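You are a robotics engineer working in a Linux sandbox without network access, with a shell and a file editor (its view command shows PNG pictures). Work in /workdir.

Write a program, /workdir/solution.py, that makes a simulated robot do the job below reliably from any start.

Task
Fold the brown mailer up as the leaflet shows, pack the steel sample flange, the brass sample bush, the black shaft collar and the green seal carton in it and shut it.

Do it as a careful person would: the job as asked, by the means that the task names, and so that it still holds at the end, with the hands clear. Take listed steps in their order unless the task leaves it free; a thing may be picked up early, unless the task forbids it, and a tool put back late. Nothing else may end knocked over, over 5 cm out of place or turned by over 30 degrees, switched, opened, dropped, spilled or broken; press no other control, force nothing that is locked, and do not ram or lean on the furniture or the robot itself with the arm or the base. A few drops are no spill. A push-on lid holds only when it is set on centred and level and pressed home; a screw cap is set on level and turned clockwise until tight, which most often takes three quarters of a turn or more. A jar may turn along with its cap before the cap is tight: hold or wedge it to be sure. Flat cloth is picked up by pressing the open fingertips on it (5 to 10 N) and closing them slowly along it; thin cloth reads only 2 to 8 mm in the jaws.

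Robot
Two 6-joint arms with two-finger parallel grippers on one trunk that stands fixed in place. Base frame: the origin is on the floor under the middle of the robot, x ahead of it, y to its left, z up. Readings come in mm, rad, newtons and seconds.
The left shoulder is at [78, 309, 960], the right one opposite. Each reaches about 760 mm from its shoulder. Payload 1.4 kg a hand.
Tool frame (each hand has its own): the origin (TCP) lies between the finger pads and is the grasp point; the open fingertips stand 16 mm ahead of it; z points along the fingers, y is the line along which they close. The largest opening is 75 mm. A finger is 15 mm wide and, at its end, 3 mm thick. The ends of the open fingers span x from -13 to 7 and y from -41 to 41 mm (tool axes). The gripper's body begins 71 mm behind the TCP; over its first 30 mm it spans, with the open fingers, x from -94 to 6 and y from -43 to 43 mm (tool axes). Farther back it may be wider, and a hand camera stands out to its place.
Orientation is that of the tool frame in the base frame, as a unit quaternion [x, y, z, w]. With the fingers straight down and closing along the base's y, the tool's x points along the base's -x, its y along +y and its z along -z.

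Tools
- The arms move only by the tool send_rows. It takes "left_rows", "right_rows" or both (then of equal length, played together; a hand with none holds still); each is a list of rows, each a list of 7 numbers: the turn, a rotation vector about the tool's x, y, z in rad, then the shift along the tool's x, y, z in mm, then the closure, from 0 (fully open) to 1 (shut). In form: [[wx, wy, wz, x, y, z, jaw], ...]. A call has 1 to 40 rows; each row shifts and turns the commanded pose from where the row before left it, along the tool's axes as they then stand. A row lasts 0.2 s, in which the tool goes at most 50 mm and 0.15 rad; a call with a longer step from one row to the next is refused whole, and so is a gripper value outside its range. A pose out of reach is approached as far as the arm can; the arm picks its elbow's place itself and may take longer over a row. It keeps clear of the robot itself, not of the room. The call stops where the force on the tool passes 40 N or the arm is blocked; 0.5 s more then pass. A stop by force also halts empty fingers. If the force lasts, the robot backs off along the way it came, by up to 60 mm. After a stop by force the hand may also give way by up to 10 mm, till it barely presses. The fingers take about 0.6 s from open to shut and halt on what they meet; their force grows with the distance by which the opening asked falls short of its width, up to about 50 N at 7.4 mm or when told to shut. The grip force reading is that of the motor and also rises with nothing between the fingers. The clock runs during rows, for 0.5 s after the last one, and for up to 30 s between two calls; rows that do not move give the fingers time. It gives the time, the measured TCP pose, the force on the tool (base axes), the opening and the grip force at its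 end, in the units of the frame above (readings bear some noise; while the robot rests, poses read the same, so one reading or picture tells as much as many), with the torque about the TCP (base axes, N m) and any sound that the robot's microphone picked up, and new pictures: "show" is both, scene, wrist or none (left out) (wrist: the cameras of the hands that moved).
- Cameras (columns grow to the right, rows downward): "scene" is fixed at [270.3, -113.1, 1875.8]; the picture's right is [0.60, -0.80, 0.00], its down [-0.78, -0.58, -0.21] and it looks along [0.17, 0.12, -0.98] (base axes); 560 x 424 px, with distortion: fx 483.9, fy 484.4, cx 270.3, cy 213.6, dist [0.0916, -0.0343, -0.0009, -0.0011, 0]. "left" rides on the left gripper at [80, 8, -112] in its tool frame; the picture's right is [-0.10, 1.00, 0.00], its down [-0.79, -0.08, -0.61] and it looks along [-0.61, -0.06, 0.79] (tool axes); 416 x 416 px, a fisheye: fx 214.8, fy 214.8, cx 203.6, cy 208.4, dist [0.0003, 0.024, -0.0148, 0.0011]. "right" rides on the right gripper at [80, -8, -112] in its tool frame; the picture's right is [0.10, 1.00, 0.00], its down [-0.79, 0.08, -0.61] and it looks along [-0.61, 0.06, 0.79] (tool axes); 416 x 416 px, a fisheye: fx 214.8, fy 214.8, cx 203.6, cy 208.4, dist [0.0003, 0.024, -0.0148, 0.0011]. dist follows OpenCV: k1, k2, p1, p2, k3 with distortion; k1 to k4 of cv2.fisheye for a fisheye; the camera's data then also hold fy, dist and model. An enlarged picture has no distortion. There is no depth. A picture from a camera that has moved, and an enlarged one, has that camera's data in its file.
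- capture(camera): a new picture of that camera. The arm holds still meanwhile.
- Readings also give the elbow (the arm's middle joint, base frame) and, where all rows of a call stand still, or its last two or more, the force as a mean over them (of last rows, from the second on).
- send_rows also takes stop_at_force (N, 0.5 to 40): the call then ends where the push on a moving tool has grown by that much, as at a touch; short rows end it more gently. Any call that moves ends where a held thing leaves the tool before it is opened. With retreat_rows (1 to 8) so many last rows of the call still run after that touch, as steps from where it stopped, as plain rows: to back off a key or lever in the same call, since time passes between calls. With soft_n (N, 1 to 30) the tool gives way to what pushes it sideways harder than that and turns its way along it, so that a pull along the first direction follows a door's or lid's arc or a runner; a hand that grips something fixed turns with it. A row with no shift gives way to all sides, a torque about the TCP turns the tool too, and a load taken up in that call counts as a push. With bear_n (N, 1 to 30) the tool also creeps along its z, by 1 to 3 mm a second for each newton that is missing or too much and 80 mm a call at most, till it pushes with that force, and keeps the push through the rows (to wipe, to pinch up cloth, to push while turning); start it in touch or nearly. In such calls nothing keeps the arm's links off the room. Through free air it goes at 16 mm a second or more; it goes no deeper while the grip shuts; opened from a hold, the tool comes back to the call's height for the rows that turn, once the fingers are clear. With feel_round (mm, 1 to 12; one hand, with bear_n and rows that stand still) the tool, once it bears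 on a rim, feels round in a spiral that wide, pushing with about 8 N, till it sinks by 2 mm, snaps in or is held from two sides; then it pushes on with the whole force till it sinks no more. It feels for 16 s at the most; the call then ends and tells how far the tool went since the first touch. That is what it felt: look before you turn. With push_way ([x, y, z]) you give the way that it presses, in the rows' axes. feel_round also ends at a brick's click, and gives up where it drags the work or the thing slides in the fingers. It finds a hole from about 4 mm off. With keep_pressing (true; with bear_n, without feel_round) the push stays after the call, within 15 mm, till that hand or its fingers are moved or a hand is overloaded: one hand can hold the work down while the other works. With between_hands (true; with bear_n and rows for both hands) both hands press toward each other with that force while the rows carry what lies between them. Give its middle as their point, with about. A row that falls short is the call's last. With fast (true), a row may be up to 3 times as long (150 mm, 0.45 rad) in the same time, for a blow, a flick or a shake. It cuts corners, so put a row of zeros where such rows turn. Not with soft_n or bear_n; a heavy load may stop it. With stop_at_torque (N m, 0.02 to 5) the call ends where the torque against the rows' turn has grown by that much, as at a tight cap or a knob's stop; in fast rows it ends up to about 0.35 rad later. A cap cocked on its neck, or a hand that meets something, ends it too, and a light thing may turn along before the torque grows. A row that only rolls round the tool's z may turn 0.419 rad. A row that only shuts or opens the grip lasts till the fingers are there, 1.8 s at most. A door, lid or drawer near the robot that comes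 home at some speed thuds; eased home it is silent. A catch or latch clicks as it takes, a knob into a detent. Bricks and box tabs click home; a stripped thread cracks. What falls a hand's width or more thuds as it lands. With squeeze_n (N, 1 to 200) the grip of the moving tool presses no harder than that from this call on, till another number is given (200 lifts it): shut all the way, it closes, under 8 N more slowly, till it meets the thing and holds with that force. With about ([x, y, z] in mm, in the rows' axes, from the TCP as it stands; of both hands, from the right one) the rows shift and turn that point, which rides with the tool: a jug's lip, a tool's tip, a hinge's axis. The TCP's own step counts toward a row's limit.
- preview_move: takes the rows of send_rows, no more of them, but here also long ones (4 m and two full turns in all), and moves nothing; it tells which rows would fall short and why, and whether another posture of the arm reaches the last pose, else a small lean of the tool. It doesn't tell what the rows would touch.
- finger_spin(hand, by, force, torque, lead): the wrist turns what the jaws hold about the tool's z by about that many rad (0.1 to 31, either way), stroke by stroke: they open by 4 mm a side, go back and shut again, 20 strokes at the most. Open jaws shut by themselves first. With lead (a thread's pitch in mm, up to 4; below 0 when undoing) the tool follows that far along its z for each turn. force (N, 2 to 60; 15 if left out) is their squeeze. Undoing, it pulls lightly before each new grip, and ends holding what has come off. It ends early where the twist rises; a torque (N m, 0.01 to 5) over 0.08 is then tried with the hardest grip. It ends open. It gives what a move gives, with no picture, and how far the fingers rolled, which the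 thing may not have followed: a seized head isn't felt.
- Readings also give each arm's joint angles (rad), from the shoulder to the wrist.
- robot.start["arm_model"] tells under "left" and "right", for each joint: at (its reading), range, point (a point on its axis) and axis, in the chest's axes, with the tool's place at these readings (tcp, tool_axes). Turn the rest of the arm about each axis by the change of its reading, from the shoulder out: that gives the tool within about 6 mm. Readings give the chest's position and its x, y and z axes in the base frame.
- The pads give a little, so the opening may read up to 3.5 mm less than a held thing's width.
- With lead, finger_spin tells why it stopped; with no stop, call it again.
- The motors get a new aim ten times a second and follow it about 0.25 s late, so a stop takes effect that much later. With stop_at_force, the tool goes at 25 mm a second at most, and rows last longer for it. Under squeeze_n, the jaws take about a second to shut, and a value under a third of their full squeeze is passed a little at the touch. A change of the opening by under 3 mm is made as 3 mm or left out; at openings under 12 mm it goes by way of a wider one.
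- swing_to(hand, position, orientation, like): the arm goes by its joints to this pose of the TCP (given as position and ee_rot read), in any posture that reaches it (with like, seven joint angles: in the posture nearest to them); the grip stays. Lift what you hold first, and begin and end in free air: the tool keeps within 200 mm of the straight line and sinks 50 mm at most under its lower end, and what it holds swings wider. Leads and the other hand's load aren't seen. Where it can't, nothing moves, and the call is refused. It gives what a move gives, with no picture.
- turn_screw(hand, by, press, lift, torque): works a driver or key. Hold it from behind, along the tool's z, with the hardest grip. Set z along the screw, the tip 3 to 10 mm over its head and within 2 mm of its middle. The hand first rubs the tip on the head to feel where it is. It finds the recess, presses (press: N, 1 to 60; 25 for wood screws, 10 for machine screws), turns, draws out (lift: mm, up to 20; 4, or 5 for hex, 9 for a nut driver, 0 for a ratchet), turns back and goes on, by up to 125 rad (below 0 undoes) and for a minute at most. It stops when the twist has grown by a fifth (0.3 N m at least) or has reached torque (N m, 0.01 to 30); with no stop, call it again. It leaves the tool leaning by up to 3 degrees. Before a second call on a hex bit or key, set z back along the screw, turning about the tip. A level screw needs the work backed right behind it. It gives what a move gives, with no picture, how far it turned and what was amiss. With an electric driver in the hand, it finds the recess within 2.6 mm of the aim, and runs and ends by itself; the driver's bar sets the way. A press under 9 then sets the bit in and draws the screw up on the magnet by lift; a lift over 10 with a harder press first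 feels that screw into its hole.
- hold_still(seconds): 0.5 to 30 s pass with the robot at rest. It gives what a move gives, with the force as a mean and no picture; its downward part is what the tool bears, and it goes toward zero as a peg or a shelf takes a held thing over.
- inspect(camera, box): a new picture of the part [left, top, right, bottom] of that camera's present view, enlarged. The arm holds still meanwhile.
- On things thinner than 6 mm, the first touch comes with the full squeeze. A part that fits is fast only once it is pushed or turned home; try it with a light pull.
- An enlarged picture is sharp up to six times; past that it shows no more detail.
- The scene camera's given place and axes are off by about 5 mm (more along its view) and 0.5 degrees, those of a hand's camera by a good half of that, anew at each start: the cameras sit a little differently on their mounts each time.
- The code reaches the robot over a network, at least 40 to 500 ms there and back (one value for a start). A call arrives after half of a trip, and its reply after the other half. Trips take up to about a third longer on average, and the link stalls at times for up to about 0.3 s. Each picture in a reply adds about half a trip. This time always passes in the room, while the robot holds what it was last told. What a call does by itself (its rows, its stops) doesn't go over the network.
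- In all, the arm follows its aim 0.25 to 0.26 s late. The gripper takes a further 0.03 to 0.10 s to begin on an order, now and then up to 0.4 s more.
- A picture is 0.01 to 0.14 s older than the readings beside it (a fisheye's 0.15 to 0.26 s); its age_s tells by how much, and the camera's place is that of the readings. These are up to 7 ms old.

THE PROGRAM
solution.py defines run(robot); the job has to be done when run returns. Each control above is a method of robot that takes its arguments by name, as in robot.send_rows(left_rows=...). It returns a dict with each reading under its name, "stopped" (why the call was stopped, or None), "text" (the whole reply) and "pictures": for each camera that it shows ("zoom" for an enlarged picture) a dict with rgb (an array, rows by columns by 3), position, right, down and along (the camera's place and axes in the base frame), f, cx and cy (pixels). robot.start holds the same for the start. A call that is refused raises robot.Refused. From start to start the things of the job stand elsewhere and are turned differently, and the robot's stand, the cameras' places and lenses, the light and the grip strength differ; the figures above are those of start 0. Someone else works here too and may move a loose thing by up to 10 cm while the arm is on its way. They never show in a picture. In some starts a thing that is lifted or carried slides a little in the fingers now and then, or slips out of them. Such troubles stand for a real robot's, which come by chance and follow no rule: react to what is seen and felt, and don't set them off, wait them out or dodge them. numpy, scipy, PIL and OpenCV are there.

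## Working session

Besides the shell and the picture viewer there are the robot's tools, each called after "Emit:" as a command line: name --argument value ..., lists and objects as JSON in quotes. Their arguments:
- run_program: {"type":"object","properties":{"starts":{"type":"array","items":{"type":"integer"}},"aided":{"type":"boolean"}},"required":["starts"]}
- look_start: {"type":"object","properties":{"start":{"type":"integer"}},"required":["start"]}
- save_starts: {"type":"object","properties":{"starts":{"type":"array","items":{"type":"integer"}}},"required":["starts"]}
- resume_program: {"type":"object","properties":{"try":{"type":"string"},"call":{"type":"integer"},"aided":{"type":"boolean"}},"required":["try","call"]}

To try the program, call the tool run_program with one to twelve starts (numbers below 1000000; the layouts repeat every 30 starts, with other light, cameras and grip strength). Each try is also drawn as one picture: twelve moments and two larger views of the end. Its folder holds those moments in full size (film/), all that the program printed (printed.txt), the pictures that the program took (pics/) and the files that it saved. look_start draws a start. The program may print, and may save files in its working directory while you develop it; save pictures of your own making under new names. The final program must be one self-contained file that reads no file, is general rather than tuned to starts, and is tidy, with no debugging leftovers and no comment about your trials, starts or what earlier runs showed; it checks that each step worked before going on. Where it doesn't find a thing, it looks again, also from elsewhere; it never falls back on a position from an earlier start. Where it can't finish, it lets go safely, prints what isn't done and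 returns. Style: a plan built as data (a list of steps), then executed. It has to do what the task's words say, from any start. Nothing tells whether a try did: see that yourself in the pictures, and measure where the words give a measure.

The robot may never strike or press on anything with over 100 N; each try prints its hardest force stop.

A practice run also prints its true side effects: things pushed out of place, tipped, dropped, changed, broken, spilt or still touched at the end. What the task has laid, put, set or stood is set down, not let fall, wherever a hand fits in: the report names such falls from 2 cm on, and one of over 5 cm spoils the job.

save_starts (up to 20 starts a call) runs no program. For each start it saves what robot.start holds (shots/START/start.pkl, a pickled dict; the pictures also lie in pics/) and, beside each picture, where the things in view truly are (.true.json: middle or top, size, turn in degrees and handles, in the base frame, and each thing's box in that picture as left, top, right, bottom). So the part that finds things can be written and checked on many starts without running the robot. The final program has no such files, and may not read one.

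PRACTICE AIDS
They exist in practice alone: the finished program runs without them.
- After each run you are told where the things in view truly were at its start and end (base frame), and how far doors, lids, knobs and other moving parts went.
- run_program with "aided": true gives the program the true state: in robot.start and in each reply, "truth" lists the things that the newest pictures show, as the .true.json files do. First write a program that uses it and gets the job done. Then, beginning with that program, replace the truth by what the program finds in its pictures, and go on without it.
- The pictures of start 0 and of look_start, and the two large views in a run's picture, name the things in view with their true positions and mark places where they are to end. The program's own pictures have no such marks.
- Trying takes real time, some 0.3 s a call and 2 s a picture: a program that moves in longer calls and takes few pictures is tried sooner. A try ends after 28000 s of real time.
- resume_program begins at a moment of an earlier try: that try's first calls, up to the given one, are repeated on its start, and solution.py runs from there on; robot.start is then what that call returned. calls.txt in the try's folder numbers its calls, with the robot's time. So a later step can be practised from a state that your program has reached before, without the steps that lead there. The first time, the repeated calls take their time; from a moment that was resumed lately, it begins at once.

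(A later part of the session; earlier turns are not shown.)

Emit:
run_program --starts '[3,4,18,7,8,9,10,12,13,15,16,17]' --aided true

```text
start 3: the program ran to its end; ended at 1083 s after 567 calls; force stops 0; side effects: none; picture: runs/063_start3/film.png
truly, at the start (base frame, mm): brown mailer middle [387.0, 27.0, 721.0], turned -90.0 degrees; steel sample flange middle [505.0, 419.0, 729.0], turned 58.0 degrees; brown mailer inside top [391.0, 27.0, 723.0], turned -90.0 degrees; brass sample bush middle [330.0, 317.0, 730.0], turned 64.0 degrees; black shaft collar middle [581.0, -182.0, 729.0], turned 97.0 degrees; green seal carton middle [406.0, -259.0, 729.0], turned -142.0 degrees; brown mailer right front ear middle [308.0, -85.0, 721.0], turned to -0.0 degrees (shut 90.0, open 0.0); brown mailer left wall top middle [388.0, 182.0, 721.0], turned to -0.0 degrees (shut 90.0, open 0.0); brown mailer left outer wall middle [388.0, 150.0, 721.0], turned to -0.0 degrees (shut 90.0, open 0.0); brown mailer left inner wall middle [388.0, 214.0, 721.0], turned to -0.0 degrees (shut 90.0, open 0.0); brown mailer left front ear middle [309.0, 140.0, 721.0], turned to -0.0 degrees (shut 90.0, open 0.0); brown mailer right outer wall middle [387.0, -95.0, 721.0], turned to -0.0 degrees (shut 90.0, open 0.0); brown mailer right wall top middle [387.0, -128.0, 721.0], turned to -0.0 degrees (shut 90.0, open 0.0); brown mailer right inner wall middle [387.0, -159.0, 721.0], turned to -0.0 degrees (shut 90.0, open 0.0); brown mailer front wall middle [307.0, 28.0, 721.0], turned to 0.0 degrees (shut 90.0, open 0.0); brown mailer left back ear middle [467.0, 140.0, 721.0], turned to 0.0 degrees (shut 90.0, open 0.0)
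truly, at the end (base frame, mm): brown mailer right wall top middle [402.0, -88.0, 780.0], turned to 82.7 degrees (shut 90.0, open 0.0); brown mailer left wall top middle [403.0, 92.0, 780.0], turned to 77.6 degrees (shut 90.0, open 0.0); brown mailer right lid wing middle [403.0, -79.0, 756.0], turned to 93.2 degrees (shut 90.0, open 0.0); brown mailer right inner wall middle [402.0, -84.0, 752.0], turned to 96.6 degrees (shut 90.0, open 0.0); brown mailer left lid wing middle [404.0, 83.0, 756.0], turned to 93.3 degrees (shut 90.0, open 0.0); brown mailer right outer wall middle [402.0, -92.0, 751.0], turned to 89.6 degrees (shut 90.0, open 0.0); brown mailer left inner wall middle [403.0, 88.0, 753.0], turned to 101.5 degrees (shut 90.0, open 0.0); brown mailer left outer wall middle [403.0, 95.0, 751.0], turned to 89.7 degrees (shut 90.0, open 0.0); brown mailer lid middle [403.0, 2.0, 777.0], turned to 91.4 degrees (shut 90.0, open 0.0); brown mailer front wall middle [351.0, 2.0, 750.0], turned to 89.1 degrees (shut 90.0, open 0.0); brown mailer tuck flap middle [354.0, 2.0, 749.0], turned to 88.2 degrees (shut 90.0, open 0.0); brown mailer back wall middle [453.0, 2.0, 751.0], turned to 91.3 degrees (shut 90.0, open 0.0); leaflet middle [784.0, -45.0, 853.0], turned -103.0 degrees
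truly, parts that move: brown mailer right front ear turns from 90 (shut) to 0 (open) degrees: -0 at the start, -12.6 to 159 on the way, 89.4 at the end; brown mailer left wall top turns from 90 (shut) to 0 (open) degrees: -0 at the start, -0 to 98.3 on the way, 77.6 at the end; brown mailer left outer wall turns from 90 (shut) to 0 (open) degrees: -0 at the start, -0 to 90.5 on the way, 89.7 at the end; brown mailer left inner wall turns from 90 (shut) to 0 (open) degrees: -0 at the start, -0 to 109.6 on the way, 101.5 at the end; brown mailer left front ear turns from 90 (shut) to 0 (open) degrees: -0 at the start, -12.6 to 160.9 on the way, 89.5 at the end; brown mailer right outer wall turns from 90 (shut) to 0 (open) degrees: -0 at the start, -0 to 90.7 on the way, 89.6 at the end; brown mailer right wall top turns from 90 (shut) to 0 (open) degrees: -0 at the start, -0 to 97.5 on the way, 82.7 at the end; brown mailer right inner wall turns from 90 (shut) to 0 (open) degrees: -0 at the start, -0 to 109.4 on the way, 96.6 at the end
Could not clear the left of the table: the brass sample bush is not in the fingers.
The mailer is folded, packed and shut.

start 4: the program ran to its end; ended at 1096 s after 561 calls; force stops 0; side effects: none; picture: runs/063_start4/film.png
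truly, at the start (base frame, mm): brown mailer middle [459.0, -147.0, 721.0], turned -102.0 degrees; steel sample flange middle [440.0, 139.0, 729.0], turned -24.0 degrees; brown mailer inside top [463.0, -148.0, 723.0], turned -102.0 degrees; brass sample bush middle [657.0, 74.0, 730.0], turned -63.0 degrees; black shaft collar middle [589.0, -423.0, 729.0], turned -118.0 degrees; green seal carton middle [576.0, -513.0, 729.0], turned -82.0 degrees; brown mailer right inner wall middle [421.0, -329.0, 721.0], turned to -0.0 degrees (shut 90.0, open 0.0); brown mailer right wall top middle [428.0, -298.0, 721.0], turned to -0.0 degrees (shut 90.0, open 0.0); brown mailer right front ear middle [359.0, -241.0, 721.0], turned to -0.0 degrees (shut 90.0, open 0.0); brown mailer right outer wall middle [434.0, -267.0, 721.0], turned to -0.0 degrees (shut 90.0, open 0.0)
truly, at the end (base frame, mm): brown mailer right wall top middle [397.0, -92.0, 780.0], turned to 76.5 degrees (shut 90.0, open 0.0); brown mailer left wall top middle [402.0, 88.0, 780.0], turned to 82.0 degrees (shut 90.0, open 0.0); brown mailer right lid wing middle [398.0, -83.0, 756.0], turned to 93.5 degrees (shut 90.0, open 0.0); brown mailer right inner wall middle [397.0, -88.0, 753.0], turned to 102.6 degrees (shut 90.0, open 0.0); brown mailer right outer wall middle [397.0, -95.0, 751.0], turned to 89.7 degrees (shut 90.0, open 0.0); brown mailer left lid wing middle [403.0, 79.0, 756.0], turned to 93.6 degrees (shut 90.0, open 0.0); brown mailer left inner wall middle [402.0, 84.0, 752.0], turned to 97.2 degrees (shut 90.0, open 0.0); brown mailer left outer wall middle [402.0, 92.0, 751.0], turned to 89.6 degrees (shut 90.0, open 0.0); brown mailer lid middle [400.0, -2.0, 777.0], turned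 to 91.4 degrees (shut 90.0, open 0.0); brown mailer front wall middle [348.0, 0.0, 750.0], turned to 89.1 degrees (shut 90.0, open 0.0); brown mailer back wall middle [450.0, -3.0, 751.0], turned to 91.3 degrees (shut 90.0, open 0.0)
truly, parts that move: brown mailer right inner wall turns from 90 (shut) to 0 (open) degrees: -0 at the start, -0 to 109.7 on the way, 102.6 at the end; brown mailer right wall top turns from 90 (shut) to 0 (open) degrees: -0 at the start, -0 to 82.8 on the way, 76.5 at the end; brown mailer right front ear turns from 90 (shut) to 0 (open) degrees: -0 at the start, -16.7 to 161.9 on the way, 89.5 at the end; brown mailer right outer wall turns from 90 (shut) to 0 (open) degrees: -0 at the start, -0 to 90.5 on the way, 89.7 at the end; brown mailer right back ear turns from 90 (shut) to 0 (open) degrees: 0 at the start, -13.6 to 140.5 on the way, 89.5 at the end; brown mailer right lid wing turns from 90 (shut) to 0 (open) degrees: 0 at the start, -3.8 to 172 on the way, 93.5 at the end; brown mailer front wall turns from 90 (shut) to 0 (open) degrees: 0 at the start, 0 to 143.9 on the way, 89.1 at the end; brown mailer back wall turns from 90 (shut) to 0 (open) degrees: -0 at the start, -0.1 to 142.6 on the way, 91.3 at the end
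The mailer is folded, packed and shut.

start 18: the program ran to its end; ended at 1050 s after 605 calls; force stops 0; side effects: none; picture: runs/063_start18/film.png
truly, at the start (base frame, mm): brown mailer middle [342.0, -94.0, 721.0], turned -82.0 degrees; steel sample flange middle [280.0, 221.0, 729.0], turned 166.0 degrees; brown mailer inside top [346.0, -93.0, 723.0], turned -82.0 degrees; brass sample bush middle [354.0, 233.0, 730.0], turned -38.0 degrees; black shaft collar middle [445.0, -372.0, 729.0], turned 124.0 degrees; green seal carton middle [354.0, -369.0, 729.0], turned 108.0 degrees; brown mailer left inner wall middle [315.0, 91.0, 721.0], turned to -0.0 degrees (shut 90.0, open 0.0); brown mailer left wall top middle [320.0, 60.0, 721.0], turned to -0.0 degrees (shut 90.0, open 0.0); brown mailer right outer wall middle [360.0, -215.0, 721.0], turned to -0.0 degrees (shut 90.0, open 0.0); brown mailer right wall top middle [365.0, -247.0, 721.0], turned to -0.0 degrees (shut 90.0, open 0.0); brown mailer right front ear middle [280.0, -216.0, 721.0], turned to -0.0 degrees (shut 90.0, open 0.0); brown mailer left outer wall middle [324.0, 28.0, 721.0], turned to -0.0 degrees (shut 90.0, open 0.0); brown mailer right inner wall middle [369.0, -278.0, 721.0], turned to -0.0 degrees (shut 90.0, open 0.0); brown mailer left back ear middle [404.0, 29.0, 721.0], turned to 0.0 degrees (shut 90.0, open 0.0); brown mailer left front ear middle [248.0, 6.0, 721.0], turned to -0.0 degrees (shut 90.0, open 0.0); brown mailer right back ear middle [437.0, -193.0, 721.0], turned to 0.0 degrees (shut 90.0, open 0.0)
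truly, at the end (base frame, mm): brown mailer left wall top middle [427.0, 102.0, 780.0], turned to 78.8 degrees (shut 90.0, open 0.0); brown mailer right wall top middle [425.0, -78.0, 780.0], turned to 77.1 degrees (shut 90.0, open 0.0); brown mailer left lid wing middle [428.0, 93.0, 756.0], turned to 93.5 degrees (shut 90.0, open 0.0); brown mailer left inner wall middle [427.0, 99.0, 753.0], turned to 100.3 degrees (shut 90.0, open 0.0); brown mailer left outer wall middle [427.0, 106.0, 751.0], turned to 89.6 degrees (shut 90.0, open 0.0); brown mailer right lid wing middle [426.0, -69.0, 756.0], turned to 92.9 degrees (shut 90.0, open 0.0); brown mailer right inner wall middle [425.0, -74.0, 753.0], turned to 102.1 degrees (shut 90.0, open 0.0); brown mailer right outer wall middle [425.0, -81.0, 751.0], turned to 89.7 degrees (shut 90.0, open 0.0); brown mailer lid middle [427.0, 12.0, 777.0], turned to 91.4 degrees (shut 90.0, open 0.0); brown mailer front wall middle [374.0, 13.0, 750.0], turned to 89.2 degrees (shut 90.0, open 0.0); brown mailer back wall middle [477.0, 12.0, 751.0], turned to 91.2 degrees (shut 90.0, open 0.0); leaflet middle [763.0, 55.0, 853.0], turned -97.0 degrees
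truly, parts that move: brown mailer left inner wall turns from 90 (shut) to 0 (open) degrees: -0 at the start, -0 to 110.9 on the way, 100.3 at the end; brown mailer left wall top turns from 90 (shut) to 0 (open) degrees: -0 at the start, -0.1 to 88.1 on the way, 78.8 at the end; brown mailer right outer wall turns from 90 (shut) to 0 (open) degrees: -0 at the start, -0 to 90.5 on the way, 89.7 at the end; brown mailer right wall top turns from 90 (shut) to 0 (open) degrees: -0 at the start, -0.1 to 81 on the way, 77.1 at the end; brown mailer right front ear turns from 90 (shut) to 0 (open) degrees: -0 at the start, -9.4 to 160.1 on the way, 89.5 at the end; brown mailer left outer wall turns from 90 (shut) to 0 (open) degrees: -0 at the start, -0 to 90.7 on the way, 89.6 at the end; brown mailer right inner wall turns from 90 (shut) to 0 (open) degrees: -0 at the start, -0 to 110.6 on the way, 102.1 at the end; brown mailer left back ear turns from 90 (shut) to 0 (open) degrees: 0 at the start, -14 to 166.3 on the way, 89.5 at the end
Could not clear the left of the table: the steel sample flange is not in the fingers.
Could not fold the front wall up: the card does not give way as it should.
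The mailer is folded, packed and shut.

start 7: the program ran to its end; ended at 1210 s after 624 calls; force stops 0; side effects: sample box lid is still touched; picture: runs/063_start7/film.png
truly, at the start (base frame, mm): brown mailer middle [433.0, -92.0, 721.0], turned -81.0 degrees; steel sample flange middle [423.0, 196.0, 729.0], turned -154.0 degrees; brown mailer inside top [437.0, -92.0, 723.0], turned -81.0 degrees; brass sample bush middle [573.0, 195.0, 730.0], turned -97.0 degrees; black shaft collar middle [561.0, -293.0, 729.0], turned 113.0 degrees; green seal carton middle [363.0, -327.0, 729.0], turned 10.0 degrees; brown mailer left front ear middle [338.0, 7.0, 721.0], turned to -0.0 degrees (shut 90.0, open 0.0); brown mailer left inner wall middle [405.0, 92.0, 721.0], turned to -0.0 degrees (shut 90.0, open 0.0); brown mailer left wall top middle [410.0, 61.0, 721.0], turned to -0.0 degrees (shut 90.0, open 0.0); brown mailer left outer wall middle [414.0, 29.0, 721.0], turned to -0.0 degrees (shut 90.0, open 0.0); brown mailer front wall middle [354.0, -105.0, 721.0], turned to 0.0 degrees (shut 90.0, open 0.0); brown mailer left back ear middle [494.0, 31.0, 721.0], turned to 0.0 degrees (shut 90.0, open 0.0); brown mailer right front ear middle [372.0, -216.0, 721.0], turned to -0.0 degrees (shut 90.0, open 0.0); brown mailer right outer wall middle [451.0, -214.0, 721.0], turned to -0.0 degrees (shut 90.0, open 0.0); brown mailer right wall top middle [456.0, -246.0, 721.0], turned to -0.0 degrees (shut 90.0, open 0.0); brown mailer back wall middle [513.0, -80.0, 721.0], turned to -0.0 degrees (shut 90.0, open 0.0)
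truly, at the end (base frame, mm): brown mailer middle [393.0, 17.0, 721.0], turned -90.0 degrees; black shaft collar middle [419.0, -8.0, 732.0], turned 106.0 degrees; green seal carton middle [375.0, -4.0, 732.0], turned 90.0 degrees; brown mailer lid middle [402.0, 17.0, 807.0], turned to 55.7 degrees (shut 90.0, open 0.0); brown mailer tuck flap middle [337.0, 16.0, 824.0], turned to 56.8 degrees (shut 90.0, open 0.0); brown mailer left lid wing middle [390.0, 97.0, 790.0], turned to 93.5 degrees (shut 90.0, open 0.0); brown mailer back wall middle [444.0, 17.0, 751.0], turned to 90.7 degrees (shut 90.0, open 0.0); brown mailer left wall top middle [392.0, 107.0, 780.0], turned to 79.7 degrees (shut 90.0, open 0.0); brown mailer front wall middle [342.0, 16.0, 750.0], turned to 90.6 degrees (shut 90.0, open 0.0); brown mailer right lid wing middle [391.0, -64.0, 790.0], turned to 94.0 degrees (shut 90.0, open 0.0); brown mailer left outer wall middle [392.0, 110.0, 751.0], turned to 89.6 degrees (shut 90.0, open 0.0); brown mailer right wall top middle [394.0, -74.0, 780.0], turned to 82.3 degrees (shut 90.0, open 0.0); brown mailer right inner wall middle [394.0, -70.0, 752.0], turned to 96.9 degrees (shut 90.0, open 0.0); brown mailer right outer wall middle [394.0, -77.0, 751.0], turned to 89.6 degrees (shut 90.0, open 0.0); brown mailer right front ear middle [365.0, -74.0, 749.0], turned to 89.5 degrees (shut 90.0, open 0.0)
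truly, parts that move: brown mailer left front ear turns from 90 (shut) to 0 (open) degrees: -0 at the start, -13.3 to 161.4 on the way, 89.5 at the end; brown mailer left inner wall turns from 90 (shut) to 0 (open) degrees: -0 at the start, -0 to 110.2 on the way, 99.5 at the end; brown mailer left wall top turns from 90 (shut) to 0 (open) degrees: -0 at the start, -0 to 98.4 on the way, 79.7 at the end; brown mailer left outer wall turns from 90 (shut) to 0 (open) degrees: -0 at the start, -0 to 90.5 on the way, 89.6 at the end; brown mailer front wall turns from 90 (shut) to 0 (open) degrees: 0 at the start, 0 to 142.8 on the way, 90.6 at the end; brown mailer left back ear turns from 90 (shut) to 0 (open) degrees: 0 at the start, -17.6 to 160 on the way, 89.5 at the end; brown mailer right front ear turns from 90 (shut) to 0 (open) degrees: -0 at the start, -13.3 to 161.7 on the way, 89.5 at the end; brown mailer right outer wall turns from 90 (shut) to 0 (open) degrees: -0 at the start, -0.2 to 90.5 on the way, 89.6 at the end
Could not shut the lid: the lid panel stands at 50 degrees only.
Could not shut the lid: the card does not give way as it should.
Could not shut the lid: the card does not give way as it should.
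Could not shut the lid: the card does not give way as it should.

start 8: the program ran to its end; ended at 932 s after 546 calls; force stops 0; side effects: none; picture: runs/063_start8/film.png
truly, at the start (base frame, mm): brown mailer middle [340.0, 5.0, 721.0], turned -111.0 degrees; steel sample flange middle [405.0, 369.0, 729.0], turned -105.0 degrees; brown mailer inside top [344.0, 4.0, 723.0], turned -111.0 degrees; brass sample bush middle [452.0, 275.0, 730.0], turned 50.0 degrees; black shaft collar middle [546.0, -225.0, 729.0], turned -11.0 degrees; green seal carton middle [413.0, -379.0, 729.0], turned 164.0 degrees; brown mailer right wall top middle [284.0, -139.0, 721.0], turned to -0.0 degrees (shut 90.0, open 0.0); brown mailer right outer wall middle [296.0, -109.0, 721.0], turned to -0.0 degrees (shut 90.0, open 0.0); brown mailer right inner wall middle [273.0, -168.0, 721.0], turned to -0.0 degrees (shut 90.0, open 0.0); brown mailer right back ear middle [373.0, -128.0, 721.0], turned to 0.0 degrees (shut 90.0, open 0.0); brown mailer left front ear middle [308.0, 139.0, 721.0], turned to -0.0 degrees (shut 90.0, open 0.0); brown mailer right front ear middle [226.0, -71.0, 721.0], turned to -0.0 degrees (shut 90.0, open 0.0); brown mailer left outer wall middle [385.0, 119.0, 721.0], turned to -0.0 degrees (shut 90.0, open 0.0); brown mailer left wall top middle [397.0, 150.0, 721.0], turned to -0.0 degrees (shut 90.0, open 0.0); brown mailer front wall middle [266.0, 34.0, 721.0], turned to 0.0 degrees (shut 90.0, open 0.0); brown mailer right lid wing middle [452.0, -149.0, 721.0], turned to 0.0 degrees (shut 90.0, open 0.0)
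truly, at the end (base frame, mm): brown mailer left wall top middle [417.0, 100.0, 780.0], turned to 85.2 degrees (shut 90.0, open 0.0); brown mailer right wall top middle [416.0, -80.0, 780.0], turned to 80.2 degrees (shut 90.0, open 0.0); brown mailer left lid wing middle [418.0, 91.0, 756.0], turned to 94.0 degrees (shut 90.0, open 0.0); brown mailer left inner wall middle [417.0, 97.0, 752.0], turned to 94.1 degrees (shut 90.0, open 0.0); brown mailer left outer wall middle [417.0, 104.0, 751.0], turned to 89.5 degrees (shut 90.0, open 0.0); brown mailer right lid wing middle [417.0, -71.0, 756.0], turned to 92.4 degrees (shut 90.0, open 0.0); brown mailer right inner wall middle [416.0, -76.0, 752.0], turned to 99.0 degrees (shut 90.0, open 0.0); brown mailer right outer wall middle [416.0, -83.0, 751.0], turned to 89.6 degrees (shut 90.0, open 0.0); brown mailer lid middle [417.0, 10.0, 777.0], turned to 91.4 degrees (shut 90.0, open 0.0); brown mailer front wall middle [365.0, 11.0, 750.0], turned to 89.2 degrees (shut 90.0, open 0.0); brown mailer back wall middle [468.0, 10.0, 751.0], turned to 91.2 degrees (shut 90.0, open 0.0)
truly, parts that move: brown mailer right wall top turns from 90 (shut) to 0 (open) degrees: -0 at the start, -0 to 90.9 on the way, 80.2 at the end; brown mailer right outer wall turns from 90 (shut) to 0 (open) degrees: -0 at the start, -0 to 90.8 on the way, 89.6 at the end; brown mailer right inner wall turns from 90 (shut) to 0 (open) degrees: -0 at the start, -0 to 111.4 on the way, 99 at the end; brown mailer right back ear turns from 90 (shut) to 0 (open) degrees: 0 at the start, -20.1 to 172 on the way, 89.4 at the end; brown mailer left front ear turns from 90 (shut) to 0 (open) degrees: -0 at the start, -8.1 to 161.9 on the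 way, 89.4 at the end; brown mailer right front ear turns from 90 (shut) to 0 (open) degrees: -0 at the start, -8.1 to 162.1 on the way, 89.5 at the end; brown mailer left outer wall turns from 90 (shut) to 0 (open) degrees: -0 at the start, -0 to 90.6 on the way, 89.5 at the end; brown mailer left wall top turns from 90 (shut) to 0 (open) degrees: -0 at the start, -0 to 98.4 on the way, 85.2 at the end
The mailer is folded, packed and shut.

start 9: the program ran to its end; ended at 1179 s after 562 calls; force stops 0; side effects: none; picture: runs/063_start9/film.png
truly, at the start (base frame, mm): brown mailer middle [443.0, -66.0, 721.0], turned -100.0 degrees; steel sample flange middle [561.0, 138.0, 729.0], turned 101.0 degrees; brown mailer inside top [447.0, -66.0, 723.0], turned -100.0 degrees; brass sample bush middle [507.0, 231.0, 730.0], turned -64.0 degrees; black shaft collar middle [527.0, -385.0, 729.0], turned 174.0 degrees; green seal carton middle [428.0, -337.0, 729.0], turned 178.0 degrees; brown mailer left front ear middle [385.0, 59.0, 721.0], turned to -0.0 degrees (shut 90.0, open 0.0); brown mailer right front ear middle [346.0, -163.0, 721.0], turned to -0.0 degrees (shut 90.0, open 0.0); brown mailer right inner wall middle [412.0, -249.0, 721.0], turned to -0.0 degrees (shut 90.0, open 0.0); brown mailer right wall top middle [417.0, -218.0, 721.0], turned to -0.0 degrees (shut 90.0, open 0.0); brown mailer right outer wall middle [423.0, -186.0, 721.0], turned to -0.0 degrees (shut 90.0, open 0.0); brown mailer front wall middle [364.0, -52.0, 721.0], turned to 0.0 degrees (shut 90.0, open 0.0); brown mailer left outer wall middle [464.0, 55.0, 721.0], turned to -0.0 degrees (shut 90.0, open 0.0); brown mailer left wall top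 middle [470.0, 87.0, 721.0], turned to -0.0 degrees (shut 90.0, open 0.0); brown mailer left inner wall middle [475.0, 118.0, 721.0], turned to -0.0 degrees (shut 90.0, open 0.0); brown mailer right back ear middle [502.0, -190.0, 721.0], turned to 0.0 degrees (shut 90.0, open 0.0)
truly, at the end (base frame, mm): brown mailer right wall top middle [383.0, -92.0, 780.0], turned to 80.9 degrees (shut 90.0, open 0.0); brown mailer left wall top middle [389.0, 88.0, 780.0], turned to 85.0 degrees (shut 90.0, open 0.0); brown mailer right lid wing middle [384.0, -82.0, 756.0], turned to 94.3 degrees (shut 90.0, open 0.0); brown mailer right inner wall middle [383.0, -88.0, 752.0], turned to 98.3 degrees (shut 90.0, open 0.0); brown mailer right outer wall middle [383.0, -95.0, 751.0], turned to 89.6 degrees (shut 90.0, open 0.0); brown mailer left lid wing middle [389.0, 79.0, 756.0], turned to 94.1 degrees (shut 90.0, open 0.0); brown mailer left inner wall middle [389.0, 85.0, 752.0], turned to 94.3 degrees (shut 90.0, open 0.0); brown mailer left outer wall middle [389.0, 92.0, 751.0], turned to 89.5 degrees (shut 90.0, open 0.0); brown mailer lid middle [386.0, -2.0, 777.0], turned to 91.4 degrees (shut 90.0, open 0.0); brown mailer front wall middle [334.0, 0.0, 750.0], turned to 89.1 degrees (shut 90.0, open 0.0); brown mailer back wall middle [437.0, -4.0, 751.0], turned to 91.3 degrees (shut 90.0, open 0.0)
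truly, parts that move: brown mailer left front ear turns from 90 (shut) to 0 (open) degrees: -0 at the start, -22.3 to 161.2 on the way, 89.4 at the end; brown mailer right front ear turns from 90 (shut) to 0 (open) degrees: -0 at the start, -22.3 to 162.1 on the way, 89.5 at the end; brown mailer right inner wall turns from 90 (shut) to 0 (open) degrees: -0 at the start, -0 to 110.7 on the way, 98.3 at the end; brown mailer right wall top turns from 90 (shut) to 0 (open) degrees: -0 at the start, -0 to 92 on the way, 80.9 at the end; brown mailer right outer wall turns from 90 (shut) to 0 (open) degrees: -0 at the start, -0 to 90.6 on the way, 89.6 at the end; brown mailer front wall turns from 90 (shut) to 0 (open) degrees: 0 at the start, 0 to 146.1 on the way, 89.1 at the end; brown mailer left outer wall turns from 90 (shut) to 0 (open) degrees: -0 at the start, -0 to 90.5 on the way, 89.5 at the end; brown mailer left wall top turns from 90 (shut) to 0 (open) degrees: -0 at the start, -0 to 98.7 on the way, 85 at the end
The mailer is folded, packed and shut.

start 10: the program ran to its end; ended at 1111 s after 595 calls; force stops 0; side effects: none; picture: runs/063_start10/film.png
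truly, at the start (base frame, mm): brown mailer middle [469.0, 59.0, 721.0], turned -101.0 degrees; steel sample flange middle [404.0, 313.0, 729.0], turned -100.0 degrees; brown mailer inside top [473.0, 59.0, 723.0], turned -101.0 degrees; brass sample bush middle [690.0, 257.0, 730.0], turned 161.0 degrees; black shaft collar middle [426.0, -301.0, 729.0], turned -56.0 degrees; green seal carton middle [494.0, -210.0, 729.0], turned 33.0 degrees; brown mailer left front ear middle [413.0, 185.0, 721.0], turned to -0.0 degrees (shut 90.0, open 0.0); brown mailer right front ear middle [370.0, -36.0, 721.0], turned to -0.0 degrees (shut 90.0, open 0.0); brown mailer right inner wall middle [433.0, -123.0, 721.0], turned to -0.0 degrees (shut 90.0, open 0.0); brown mailer right wall top middle [439.0, -93.0, 721.0], turned to -0.0 degrees (shut 90.0, open 0.0); brown mailer right outer wall middle [445.0, -61.0, 721.0], turned to -0.0 degrees (shut 90.0, open 0.0); brown mailer front wall middle [390.0, 75.0, 721.0], turned to 0.0 degrees (shut 90.0, open 0.0); brown mailer left outer wall middle [493.0, 180.0, 721.0], turned to -0.0 degrees (shut 90.0, open 0.0); brown mailer left wall top middle [499.0, 211.0, 721.0], turned to -0.0 degrees (shut 90.0, open 0.0); brown mailer left inner wall middle [505.0, 242.0, 721.0], turned to -0.0 degrees (shut 90.0, open 0.0); brown mailer right back ear middle [525.0, -66.0, 721.0], turned to 0.0 degrees (shut 90.0, open 0.0)
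truly, at the end (base frame, mm): brown mailer left wall top middle [399.0, 137.0, 780.0], turned to 83.0 degrees (shut 90.0, open 0.0); brown mailer right wall top middle [385.0, -43.0, 780.0], turned to 81.0 degrees (shut 90.0, open 0.0); brown mailer lid middle [392.0, 47.0, 777.0], turned to 91.4 degrees (shut 90.0, open 0.0); brown mailer left lid wing middle [399.0, 128.0, 756.0], turned to 92.5 degrees (shut 90.0, open 0.0); brown mailer left inner wall middle [399.0, 133.0, 752.0], turned to 96.3 degrees (shut 90.0, open 0.0); brown mailer left outer wall middle [399.0, 140.0, 751.0], turned to 89.6 degrees (shut 90.0, open 0.0); brown mailer right outer wall middle [385.0, -46.0, 751.0], turned to 89.6 degrees (shut 90.0, open 0.0); brown mailer front wall middle [340.0, 51.0, 750.0], turned to 89.1 degrees (shut 90.0, open 0.0); brown mailer right inner wall middle [385.0, -39.0, 752.0], turned to 98.2 degrees (shut 90.0, open 0.0); brown mailer back wall middle [443.0, 43.0, 751.0], turned to 91.3 degrees (shut 90.0, open 0.0)
truly, parts that move: brown mailer left front ear turns from 90 (shut) to 0 (open) degrees: -0 at the start, -17.4 to 160.7 on the way, 89.5 at the end; brown mailer right front ear turns from 90 (shut) to 0 (open) degrees: -0 at the start, -17.4 to 162.2 on the way, 89.5 at the end; brown mailer right inner wall turns from 90 (shut) to 0 (open) degrees: -0 at the start, -0 to 108.8 on the way, 98.2 at the end; brown mailer right wall top turns from 90 (shut) to 0 (open) degrees: -0 at the start, -0 to 98 on the way, 81 at the end; brown mailer right outer wall turns from 90 (shut) to 0 (open) degrees: -0 at the start, -0 to 90.6 on the way, 89.6 at the end; brown mailer front wall turns from 90 (shut) to 0 (open) degrees: 0 at the start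, 0 to 144.2 on the way, 89.1 at the end; brown mailer left outer wall turns from 90 (shut) to 0 (open) degrees: -0 at the start, -0 to 90.5 on the way, 89.6 at the end; brown mailer left wall top turns from 90 (shut) to 0 (open) degrees: -0 at the start, -0 to 98.2 on the way, 83 at the end
Could not pack the steel sample flange: the steel sample flange is not in the fingers.
Could not shut the lid: the card does not give way as it should.
The mailer is folded, packed and shut.

start 12: the program ran to its end; ended at 1178 s after 567 calls; force stops 0; side effects: none; picture: runs/063_start12/film.png
truly, at the start (base frame, mm): brown mailer middle [508.0, 22.0, 721.0], turned -137.0 degrees; steel sample flange middle [554.0, 270.0, 729.0], turned 54.0 degrees; brown mailer inside top [511.0, 19.0, 723.0], turned -137.0 degrees; brass sample bush middle [395.0, 184.0, 730.0], turned 165.0 degrees; black shaft collar middle [543.0, -303.0, 729.0], turned -14.0 degrees; green seal carton middle [427.0, -246.0, 729.0], turned 94.0 degrees; brown mailer right inner wall middle [372.0, -104.0, 721.0], turned to -0.0 degrees (shut 90.0, open 0.0); brown mailer right wall top middle [395.0, -83.0, 721.0], turned to -0.0 degrees (shut 90.0, open 0.0); brown mailer right outer wall middle [418.0, -61.0, 721.0], turned to -0.0 degrees (shut 90.0, open 0.0); brown mailer right front ear middle [372.0, 4.0, 721.0], turned to -0.0 degrees (shut 90.0, open 0.0); brown mailer right back ear middle [480.0, -112.0, 721.0], turned to 0.0 degrees (shut 90.0, open 0.0); brown mailer front wall middle [454.0, 81.0, 721.0], turned to 0.0 degrees (shut 90.0, open 0.0); brown mailer right lid wing middle [541.0, -165.0, 721.0], turned to 0.0 degrees (shut 90.0, open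 0.0); brown mailer back wall middle [563.0, -37.0, 721.0], turned to -0.0 degrees (shut 90.0, open 0.0); brown mailer left front ear middle [537.0, 157.0, 721.0], turned to -0.0 degrees (shut 90.0, open 0.0); brown mailer lid middle [617.0, -95.0, 721.0], turned to -0.0 degrees (shut 90.0, open 0.0)
truly, at the end (base frame, mm): brown mailer right wall top middle [409.0, -88.0, 780.0], turned to 83.0 degrees (shut 90.0, open 0.0); brown mailer left wall top middle [420.0, 92.0, 780.0], turned to 82.9 degrees (shut 90.0, open 0.0); brown mailer right lid wing middle [411.0, -78.0, 756.0], turned to 94.3 degrees (shut 90.0, open 0.0); brown mailer right inner wall middle [409.0, -84.0, 752.0], turned to 96.3 degrees (shut 90.0, open 0.0); brown mailer right outer wall middle [409.0, -91.0, 751.0], turned to 89.6 degrees (shut 90.0, open 0.0); brown mailer left lid wing middle [421.0, 82.0, 756.0], turned to 94.2 degrees (shut 90.0, open 0.0); brown mailer left inner wall middle [420.0, 88.0, 752.0], turned to 96.3 degrees (shut 90.0, open 0.0); brown mailer left outer wall middle [421.0, 95.0, 751.0], turned to 89.6 degrees (shut 90.0, open 0.0); brown mailer lid middle [415.0, 2.0, 777.0], turned to 91.4 degrees (shut 90.0, open 0.0); brown mailer front wall middle [363.0, 5.0, 750.0], turned to 89.2 degrees (shut 90.0, open 0.0); brown mailer back wall middle [465.0, -1.0, 751.0], turned to 91.3 degrees (shut 90.0, open 0.0)
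truly, parts that move: brown mailer right inner wall turns from 90 (shut) to 0 (open) degrees: -0 at the start, -0 to 112.3 on the way, 96.3 at the end; brown mailer right wall top turns from 90 (shut) to 0 (open) degrees: -0 at the start, -0 to 95.7 on the way, 83 at the end; brown mailer right outer wall turns from 90 (shut) to 0 (open) degrees: -0 at the start, -0 to 90.5 on the way, 89.6 at the end; brown mailer right front ear turns from 90 (shut) to 0 (open) degrees: -0 at the start, -9.8 to 161.6 on the way, 89.4 at the end; brown mailer right back ear turns from 90 (shut) to 0 (open) degrees: 0 at the start, -12.6 to 142.5 on the way, 89.4 at the end; brown mailer front wall turns from 90 (shut) to 0 (open) degrees: 0 at the start, 0 to 141.2 on the way, 89.2 at the end; brown mailer right lid wing turns from 90 (shut) to 0 (open) degrees: 0 at the start, -3.9 to 170.8 on the way, 94.3 at the end; brown mailer back wall turns from 90 (shut) to 0 (open) degrees: -0 at the start, -0 to 142.2 on the way, 91.3 at the end
The mailer is folded, packed and shut.

start 13: the program ran to its end; ended at 991 s after 584 calls; force stops 0; side effects: none; picture: runs/063_start13/film.png
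truly, at the start (base frame, mm): brown mailer middle [402.0, -75.0, 721.0], turned -116.0 degrees; steel sample flange middle [287.0, 226.0, 729.0], turned 87.0 degrees; brown mailer inside top [406.0, -77.0, 723.0], turned -116.0 degrees; brass sample bush middle [563.0, 191.0, 730.0], turned 13.0 degrees; black shaft collar middle [458.0, -284.0, 729.0], turned -95.0 degrees; green seal carton middle [548.0, -313.0, 729.0], turned -116.0 degrees; brown mailer right outer wall middle [348.0, -185.0, 721.0], turned to -0.0 degrees (shut 90.0, open 0.0); brown mailer right wall top middle [334.0, -214.0, 721.0], turned to -0.0 degrees (shut 90.0, open 0.0); brown mailer right inner wall middle [320.0, -242.0, 721.0], turned to -0.0 degrees (shut 90.0, open 0.0); brown mailer right back ear middle [424.0, -210.0, 721.0], turned to 0.0 degrees (shut 90.0, open 0.0); brown mailer left front ear middle [380.0, 61.0, 721.0], turned to -0.0 degrees (shut 90.0, open 0.0); brown mailer right front ear middle [282.0, -141.0, 721.0], turned to -0.0 degrees (shut 90.0, open 0.0); brown mailer left inner wall middle [483.0, 93.0, 721.0], turned to -0.0 degrees (shut 90.0, open 0.0); brown mailer left wall top middle [470.0, 64.0, 721.0], turned to -0.0 degrees (shut 90.0, open 0.0); brown mailer left outer wall middle [456.0, 35.0, 721.0], turned to -0.0 degrees (shut 90.0, open 0.0); brown mailer right lid wing middle [500.0, -237.0, 721.0], turned to 0.0 degrees (shut 90.0, open 0.0)
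truly, at the end (base frame, mm): brown mailer right wall top middle [386.0, -83.0, 780.0], turned to 81.6 degrees (shut 90.0, open 0.0); brown mailer left wall top middle [392.0, 97.0, 780.0], turned to 84.7 degrees (shut 90.0, open 0.0); brown mailer right lid wing middle [387.0, -74.0, 756.0], turned to 92.7 degrees (shut 90.0, open 0.0); brown mailer left lid wing middle [393.0, 88.0, 756.0], turned to 93.5 degrees (shut 90.0, open 0.0); brown mailer right inner wall middle [386.0, -79.0, 752.0], turned to 97.6 degrees (shut 90.0, open 0.0); brown mailer right outer wall middle [386.0, -86.0, 751.0], turned to 89.6 degrees (shut 90.0, open 0.0); brown mailer left inner wall middle [392.0, 94.0, 752.0], turned to 94.5 degrees (shut 90.0, open 0.0); brown mailer left outer wall middle [392.0, 101.0, 751.0], turned to 89.5 degrees (shut 90.0, open 0.0); brown mailer lid middle [389.0, 7.0, 777.0], turned to 91.4 degrees (shut 90.0, open 0.0); brown mailer front wall middle [337.0, 9.0, 750.0], turned to 89.1 degrees (shut 90.0, open 0.0); brown mailer back wall middle [440.0, 6.0, 751.0], turned to 91.3 degrees (shut 90.0, open 0.0); leaflet middle [759.0, -44.0, 853.0], turned -82.0 degrees
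truly, parts that move: brown mailer right outer wall turns from 90 (shut) to 0 (open) degrees: -0 at the start, -0 to 90.7 on the way, 89.6 at the end; brown mailer right wall top turns from 90 (shut) to 0 (open) degrees: -0 at the start, -0 to 92.8 on the way, 81.6 at the end; brown mailer right inner wall turns from 90 (shut) to 0 (open) degrees: -0 at the start, -0 to 110.9 on the way, 97.6 at the end; brown mailer right back ear turns from 90 (shut) to 0 (open) degrees: 0 at the start, -14.7 to 171.8 on the way, 89.4 at the end; brown mailer left front ear turns from 90 (shut) to 0 (open) degrees: -0 at the start, -9.2 to 161.3 on the way, 89.4 at the end; brown mailer right front ear turns from 90 (shut) to 0 (open) degrees: -0 at the start, -9.2 to 162.2 on the way, 89.5 at the end; brown mailer left inner wall turns from 90 (shut) to 0 (open) degrees: -0 at the start, -0 to 109.4 on the way, 94.5 at the end; brown mailer left wall top turns from 90 (shut) to 0 (open) degrees: -0 at the start, -0 to 98.6 on the way, 84.7 at the end
Could not clear the left of the table: a move was stopped: stopped in row 3 (left hand): the held thing left the tool; the commanded pose is now the measured one.
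The mailer is folded, packed and shut.

start 15: the program ran to its end; ended at 1047 s after 553 calls; force stops 0; side effects: none; picture: runs/063_start15/film.png
truly, at the start (base frame, mm): brown mailer middle [370.0, 107.0, 721.0], turned -116.0 degrees; steel sample flange middle [425.0, 379.0, 729.0], turned 93.0 degrees; brown mailer inside top [374.0, 105.0, 723.0], turned -116.0 degrees; brass sample bush middle [617.0, 174.0, 730.0], turned -83.0 degrees; black shaft collar middle [516.0, -195.0, 729.0], turned -130.0 degrees; green seal carton middle [382.0, -257.0, 729.0], turned -68.0 degrees; brown mailer left front ear middle [349.0, 243.0, 721.0], turned to -0.0 degrees (shut 90.0, open 0.0); brown mailer front wall middle [298.0, 143.0, 721.0], turned to 0.0 degrees (shut 90.0, open 0.0); brown mailer left outer wall middle [424.0, 217.0, 721.0], turned to -0.0 degrees (shut 90.0, open 0.0); brown mailer right inner wall middle [287.0, -60.0, 721.0], turned to -0.0 degrees (shut 90.0, open 0.0); brown mailer left wall top middle [439.0, 246.0, 721.0], turned to -0.0 degrees (shut 90.0, open 0.0); brown mailer right wall top middle [301.0, -31.0, 721.0], turned to -0.0 degrees (shut 90.0, open 0.0); brown mailer left inner wall middle [453.0, 274.0, 721.0], turned to -0.0 degrees (shut 90.0, open 0.0); brown mailer right outer wall middle [316.0, -3.0, 721.0], turned to -0.0 degrees (shut 90.0, open 0.0); brown mailer right front ear middle [249.0, 42.0, 721.0], turned to -0.0 degrees (shut 90.0, open 0.0); brown mailer left back ear middle [491.0, 173.0, 721.0], turned to 0.0 degrees (shut 90.0, open 0.0)
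truly, at the end (base frame, mm): brown mailer left wall top middle [432.0, 100.0, 780.0], turned to 80.6 degrees (shut 90.0, open 0.0); brown mailer right wall top middle [425.0, -80.0, 780.0], turned to 80.2 degrees (shut 90.0, open 0.0); brown mailer left lid wing middle [433.0, 91.0, 756.0], turned to 93.3 degrees (shut 90.0, open 0.0); brown mailer left inner wall middle [432.0, 97.0, 752.0], turned to 98.6 degrees (shut 90.0, open 0.0); brown mailer left outer wall middle [432.0, 104.0, 751.0], turned to 89.6 degrees (shut 90.0, open 0.0); brown mailer right lid wing middle [426.0, -71.0, 756.0], turned to 91.7 degrees (shut 90.0, open 0.0); brown mailer right inner wall middle [425.0, -76.0, 752.0], turned to 99.0 degrees (shut 90.0, open 0.0); brown mailer right outer wall middle [425.0, -83.0, 751.0], turned to 89.6 degrees (shut 90.0, open 0.0); brown mailer lid middle [429.0, 10.0, 777.0], turned to 91.4 degrees (shut 90.0, open 0.0); brown mailer front wall middle [377.0, 12.0, 750.0], turned to 89.2 degrees (shut 90.0, open 0.0); brown mailer tuck flap middle [380.0, 12.0, 749.0], turned to 88.2 degrees (shut 90.0, open 0.0); brown mailer back wall middle [479.0, 8.0, 751.0], turned to 91.3 degrees (shut 90.0, open 0.0); leaflet middle [783.0, 112.0, 853.0], turned -81.0 degrees
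truly, parts that move: brown mailer left front ear turns from 90 (shut) to 0 (open) degrees: -0 at the start, -18.3 to 160.9 on the way, 89.4 at the end; brown mailer front wall turns from 90 (shut) to 0 (open) degrees: 0 at the start, 0 to 144.5 on the way, 89.2 at the end; brown mailer left outer wall turns from 90 (shut) to 0 (open) degrees: -0 at the start, -0 to 90.5 on the way, 89.6 at the end; brown mailer right inner wall turns from 90 (shut) to 0 (open) degrees: -0 at the start, -0 to 112.6 on the way, 99 at the end; brown mailer left wall top turns from 90 (shut) to 0 (open) degrees: -0 at the start, -0 to 98 on the way, 80.6 at the end; brown mailer right wall top turns from 90 (shut) to 0 (open) degrees: -0 at the start, -0 to 98.6 on the way, 80.2 at the end; brown mailer left inner wall turns from 90 (shut) to 0 (open) degrees: -0 at the start, -0 to 110.2 on the way, 98.6 at the end; brown mailer right outer wall turns from 90 (shut) to 0 (open) degrees: -0 at the start, -0 to 90.5 on the way, 89.6 at the end
The mailer is folded, packed and shut.

start 16: the program ran to its end; ended at 966 s after 535 calls; force stops 0; side effects: none; picture: runs/063_start16/film.png
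truly, at the start (base frame, mm): brown mailer middle [411.0, 11.0, 721.0], turned 39.0 degrees; steel sample flange middle [471.0, 241.0, 729.0], turned 173.0 degrees; brown mailer inside top [408.0, 14.0, 723.0], turned 39.0 degrees; brass sample bush middle [397.0, 398.0, 730.0], turned 30.0 degrees; black shaft collar middle [400.0, -371.0, 729.0], turned -40.0 degrees; green seal carton middle [453.0, -226.0, 729.0], turned -53.0 degrees; brown mailer lid middle [311.0, 136.0, 721.0], turned to -0.0 degrees (shut 90.0, open 0.0); brown mailer right lid wing middle [392.0, 200.0, 721.0], turned to 0.0 degrees (shut 90.0, open 0.0); brown mailer left front ear middle [372.0, -121.0, 721.0], turned to -0.0 degrees (shut 90.0, open 0.0); brown mailer back wall middle [360.0, 74.0, 721.0], turned to -0.0 degrees (shut 90.0, open 0.0); brown mailer right back ear middle [449.0, 143.0, 721.0], turned to 0.0 degrees (shut 90.0, open 0.0); brown mailer tuck flap middle [264.0, 194.0, 721.0], turned to -0.0 degrees (shut 90.0, open 0.0); brown mailer left wall top middle [290.0, -86.0, 721.0], turned to -0.0 degrees (shut 90.0, open 0.0); brown mailer left outer wall middle [315.0, -65.0, 721.0], turned to -0.0 degrees (shut 90.0, open 0.0); brown mailer left inner wall middle [265.0, -105.0, 721.0], turned to -0.0 degrees (shut 90.0, open 0.0); brown mailer left lid wing middle [231.0, 72.0, 721.0], turned to 0.0 degrees (shut 90.0, open 0.0)
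truly, at the end (base frame, mm): brown mailer right wall top middle [384.0, -87.0, 780.0], turned to 84.8 degrees (shut 90.0, open 0.0); brown mailer left wall top middle [391.0, 93.0, 780.0], turned to 84.8 degrees (shut 90.0, open 0.0); brown mailer right lid wing middle [386.0, -78.0, 756.0], turned to 92.8 degrees (shut 90.0, open 0.0); brown mailer left lid wing middle [391.0, 83.0, 756.0], turned to 93.4 degrees (shut 90.0, open 0.0); brown mailer right outer wall middle [384.0, -91.0, 751.0], turned to 89.5 degrees (shut 90.0, open 0.0); brown mailer right inner wall middle [384.0, -84.0, 752.0], turned to 94.5 degrees (shut 90.0, open 0.0); brown mailer left inner wall middle [390.0, 89.0, 752.0], turned to 94.4 degrees (shut 90.0, open 0.0); brown mailer left outer wall middle [391.0, 96.0, 751.0], turned to 89.5 degrees (shut 90.0, open 0.0); brown mailer lid middle [388.0, 3.0, 777.0], turned to 91.4 degrees (shut 90.0, open 0.0); brown mailer front wall middle [335.0, 5.0, 750.0], turned to 89.2 degrees (shut 90.0, open 0.0); brown mailer back wall middle [438.0, 1.0, 751.0], turned to 91.3 degrees (shut 90.0, open 0.0)
truly, parts that move: brown mailer lid turns from 90 (shut) to 0 (open) degrees: -0 at the start, -20.7 to 91.4 on the way, 91.4 at the end; brown mailer right lid wing turns from 90 (shut) to 0 (open) degrees: 0 at the start, -1.8 to 171.3 on the way, 92.8 at the end; brown mailer left front ear turns from 90 (shut) to 0 (open) degrees: -0 at the start, -11.8 to 161.4 on the way, 89.5 at the end; brown mailer back wall turns from 90 (shut) to 0 (open) degrees: -0 at the start, -0.1 to 146.2 on the way, 91.3 at the end; brown mailer right back ear turns from 90 (shut) to 0 (open) degrees: 0 at the start, -23.5 to 169.6 on the way, 89.4 at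 the end; brown mailer tuck flap turns from 90 (shut) to 0 (open) degrees: -0 at the start, -3.4 to 110.5 on the way, 88.2 at the end; brown mailer left wall top turns from 90 (shut) to 0 (open) degrees: -0 at the start, -0.1 to 98.5 on the way, 84.8 at the end; brown mailer left outer wall turns from 90 (shut) to 0 (open) degrees: -0 at the start, -0 to 90.5 on the way, 89.5 at the end
The mailer is folded, packed and shut.

start 17: the program ran to its end; ended at 1019 s after 549 calls; force stops 0; side effects: none; picture: runs/063_start17/film.png
truly, at the start (base frame, mm): brown mailer middle [434.0, 11.0, 721.0], turned -19.0 degrees; steel sample flange middle [416.0, 380.0, 729.0], turned 102.0 degrees; brown mailer inside top [435.0, 14.0, 723.0], turned -19.0 degrees; brass sample bush middle [499.0, 440.0, 730.0], turned -176.0 degrees; black shaft collar middle [355.0, -165.0, 729.0], turned -148.0 degrees; green seal carton middle [691.0, -200.0, 729.0], turned 59.0 degrees; brown mailer left front ear middle [302.0, -29.0, 721.0], turned to -0.0 degrees (shut 90.0, open 0.0); brown mailer front wall middle [409.0, -65.0, 721.0], turned to 0.0 degrees (shut 90.0, open 0.0); brown mailer left outer wall middle [318.0, 50.0, 721.0], turned to -0.0 degrees (shut 90.0, open 0.0); brown mailer left wall top middle [287.0, 60.0, 721.0], turned to -0.0 degrees (shut 90.0, open 0.0); brown mailer left back ear middle [353.0, 121.0, 721.0], turned to 0.0 degrees (shut 90.0, open 0.0); brown mailer left inner wall middle [258.0, 70.0, 721.0], turned to -0.0 degrees (shut 90.0, open 0.0); brown mailer left lid wing middle [387.0, 195.0, 721.0], turned to 0.0 degrees (shut 90.0, open 0.0); brown mailer right front ear middle [516.0, -100.0, 721.0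], turned to -0.0 degrees (shut 90.0, open 0.0); brown mailer back wall middle [460.0, 87.0, 721.0], turned to -0.0 degrees (shut 90.0, open 0.0); brown mailer right outer wall middle [550.0, -28.0, 721.0], turned to -0.0 degrees (shut 90.0, open 0.0)
truly, at the end (base frame, mm): brown mailer left wall top middle [401.0, 96.0, 780.0], turned to 83.7 degrees (shut 90.0, open 0.0); brown mailer right wall top middle [404.0, -84.0, 780.0], turned to 81.6 degrees (shut 90.0, open 0.0); brown mailer left lid wing middle [402.0, 87.0, 756.0], turned to 93.7 degrees (shut 90.0, open 0.0); brown mailer right lid wing middle [405.0, -75.0, 756.0], turned to 92.9 degrees (shut 90.0, open 0.0); brown mailer left inner wall middle [401.0, 92.0, 752.0], turned to 95.5 degrees (shut 90.0, open 0.0); brown mailer left outer wall middle [401.0, 100.0, 751.0], turned to 89.5 degrees (shut 90.0, open 0.0); brown mailer right inner wall middle [404.0, -80.0, 752.0], turned to 97.6 degrees (shut 90.0, open 0.0); brown mailer right outer wall middle [404.0, -87.0, 751.0], turned to 89.6 degrees (shut 90.0, open 0.0); brown mailer lid middle [403.0, 6.0, 777.0], turned to 91.4 degrees (shut 90.0, open 0.0); brown mailer front wall middle [350.0, 5.0, 750.0], turned to 89.1 degrees (shut 90.0, open 0.0); brown mailer tuck flap middle [353.0, 5.0, 749.0], turned to 88.2 degrees (shut 90.0, open 0.0); brown mailer back wall middle [453.0, 7.0, 751.0], turned to 91.3 degrees (shut 90.0, open 0.0)
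truly, parts that move: brown mailer left front ear turns from 90 (shut) to 0 (open) degrees: -0 at the start, -8.4 to 161.2 on the way, 89.4 at the end; brown mailer front wall turns from 90 (shut) to 0 (open) degrees: 0 at the start, 0 to 140.5 on the way, 89.1 at the end; brown mailer left outer wall turns from 90 (shut) to 0 (open) degrees: -0 at the start, -0 to 90.5 on the way, 89.5 at the end; brown mailer left wall top turns from 90 (shut) to 0 (open) degrees: -0 at the start, -0 to 98.4 on the way, 83.7 at the end; brown mailer left back ear turns from 90 (shut) to 0 (open) degrees: 0 at the start, -17.1 to 161.5 on the way, 89.5 at the end; brown mailer left inner wall turns from 90 (shut) to 0 (open) degrees: -0 at the start, -0 to 109.5 on the way, 95.5 at the end; brown mailer left lid wing turns from 90 (shut) to 0 (open) degrees: 0 at the start, -2.8 to 172 on the way, 93.7 at the end; brown mailer right front ear turns from 90 (shut) to 0 (open) degrees: -0 at the start, -8.4 to 161 on the way, 89.4 at the end
Could not clear the right of the table: a move was stopped: stopped in row 1 (right hand): the held thing left the tool; the commanded pose is now the measured one.
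The mailer is folded, packed and shut.
```

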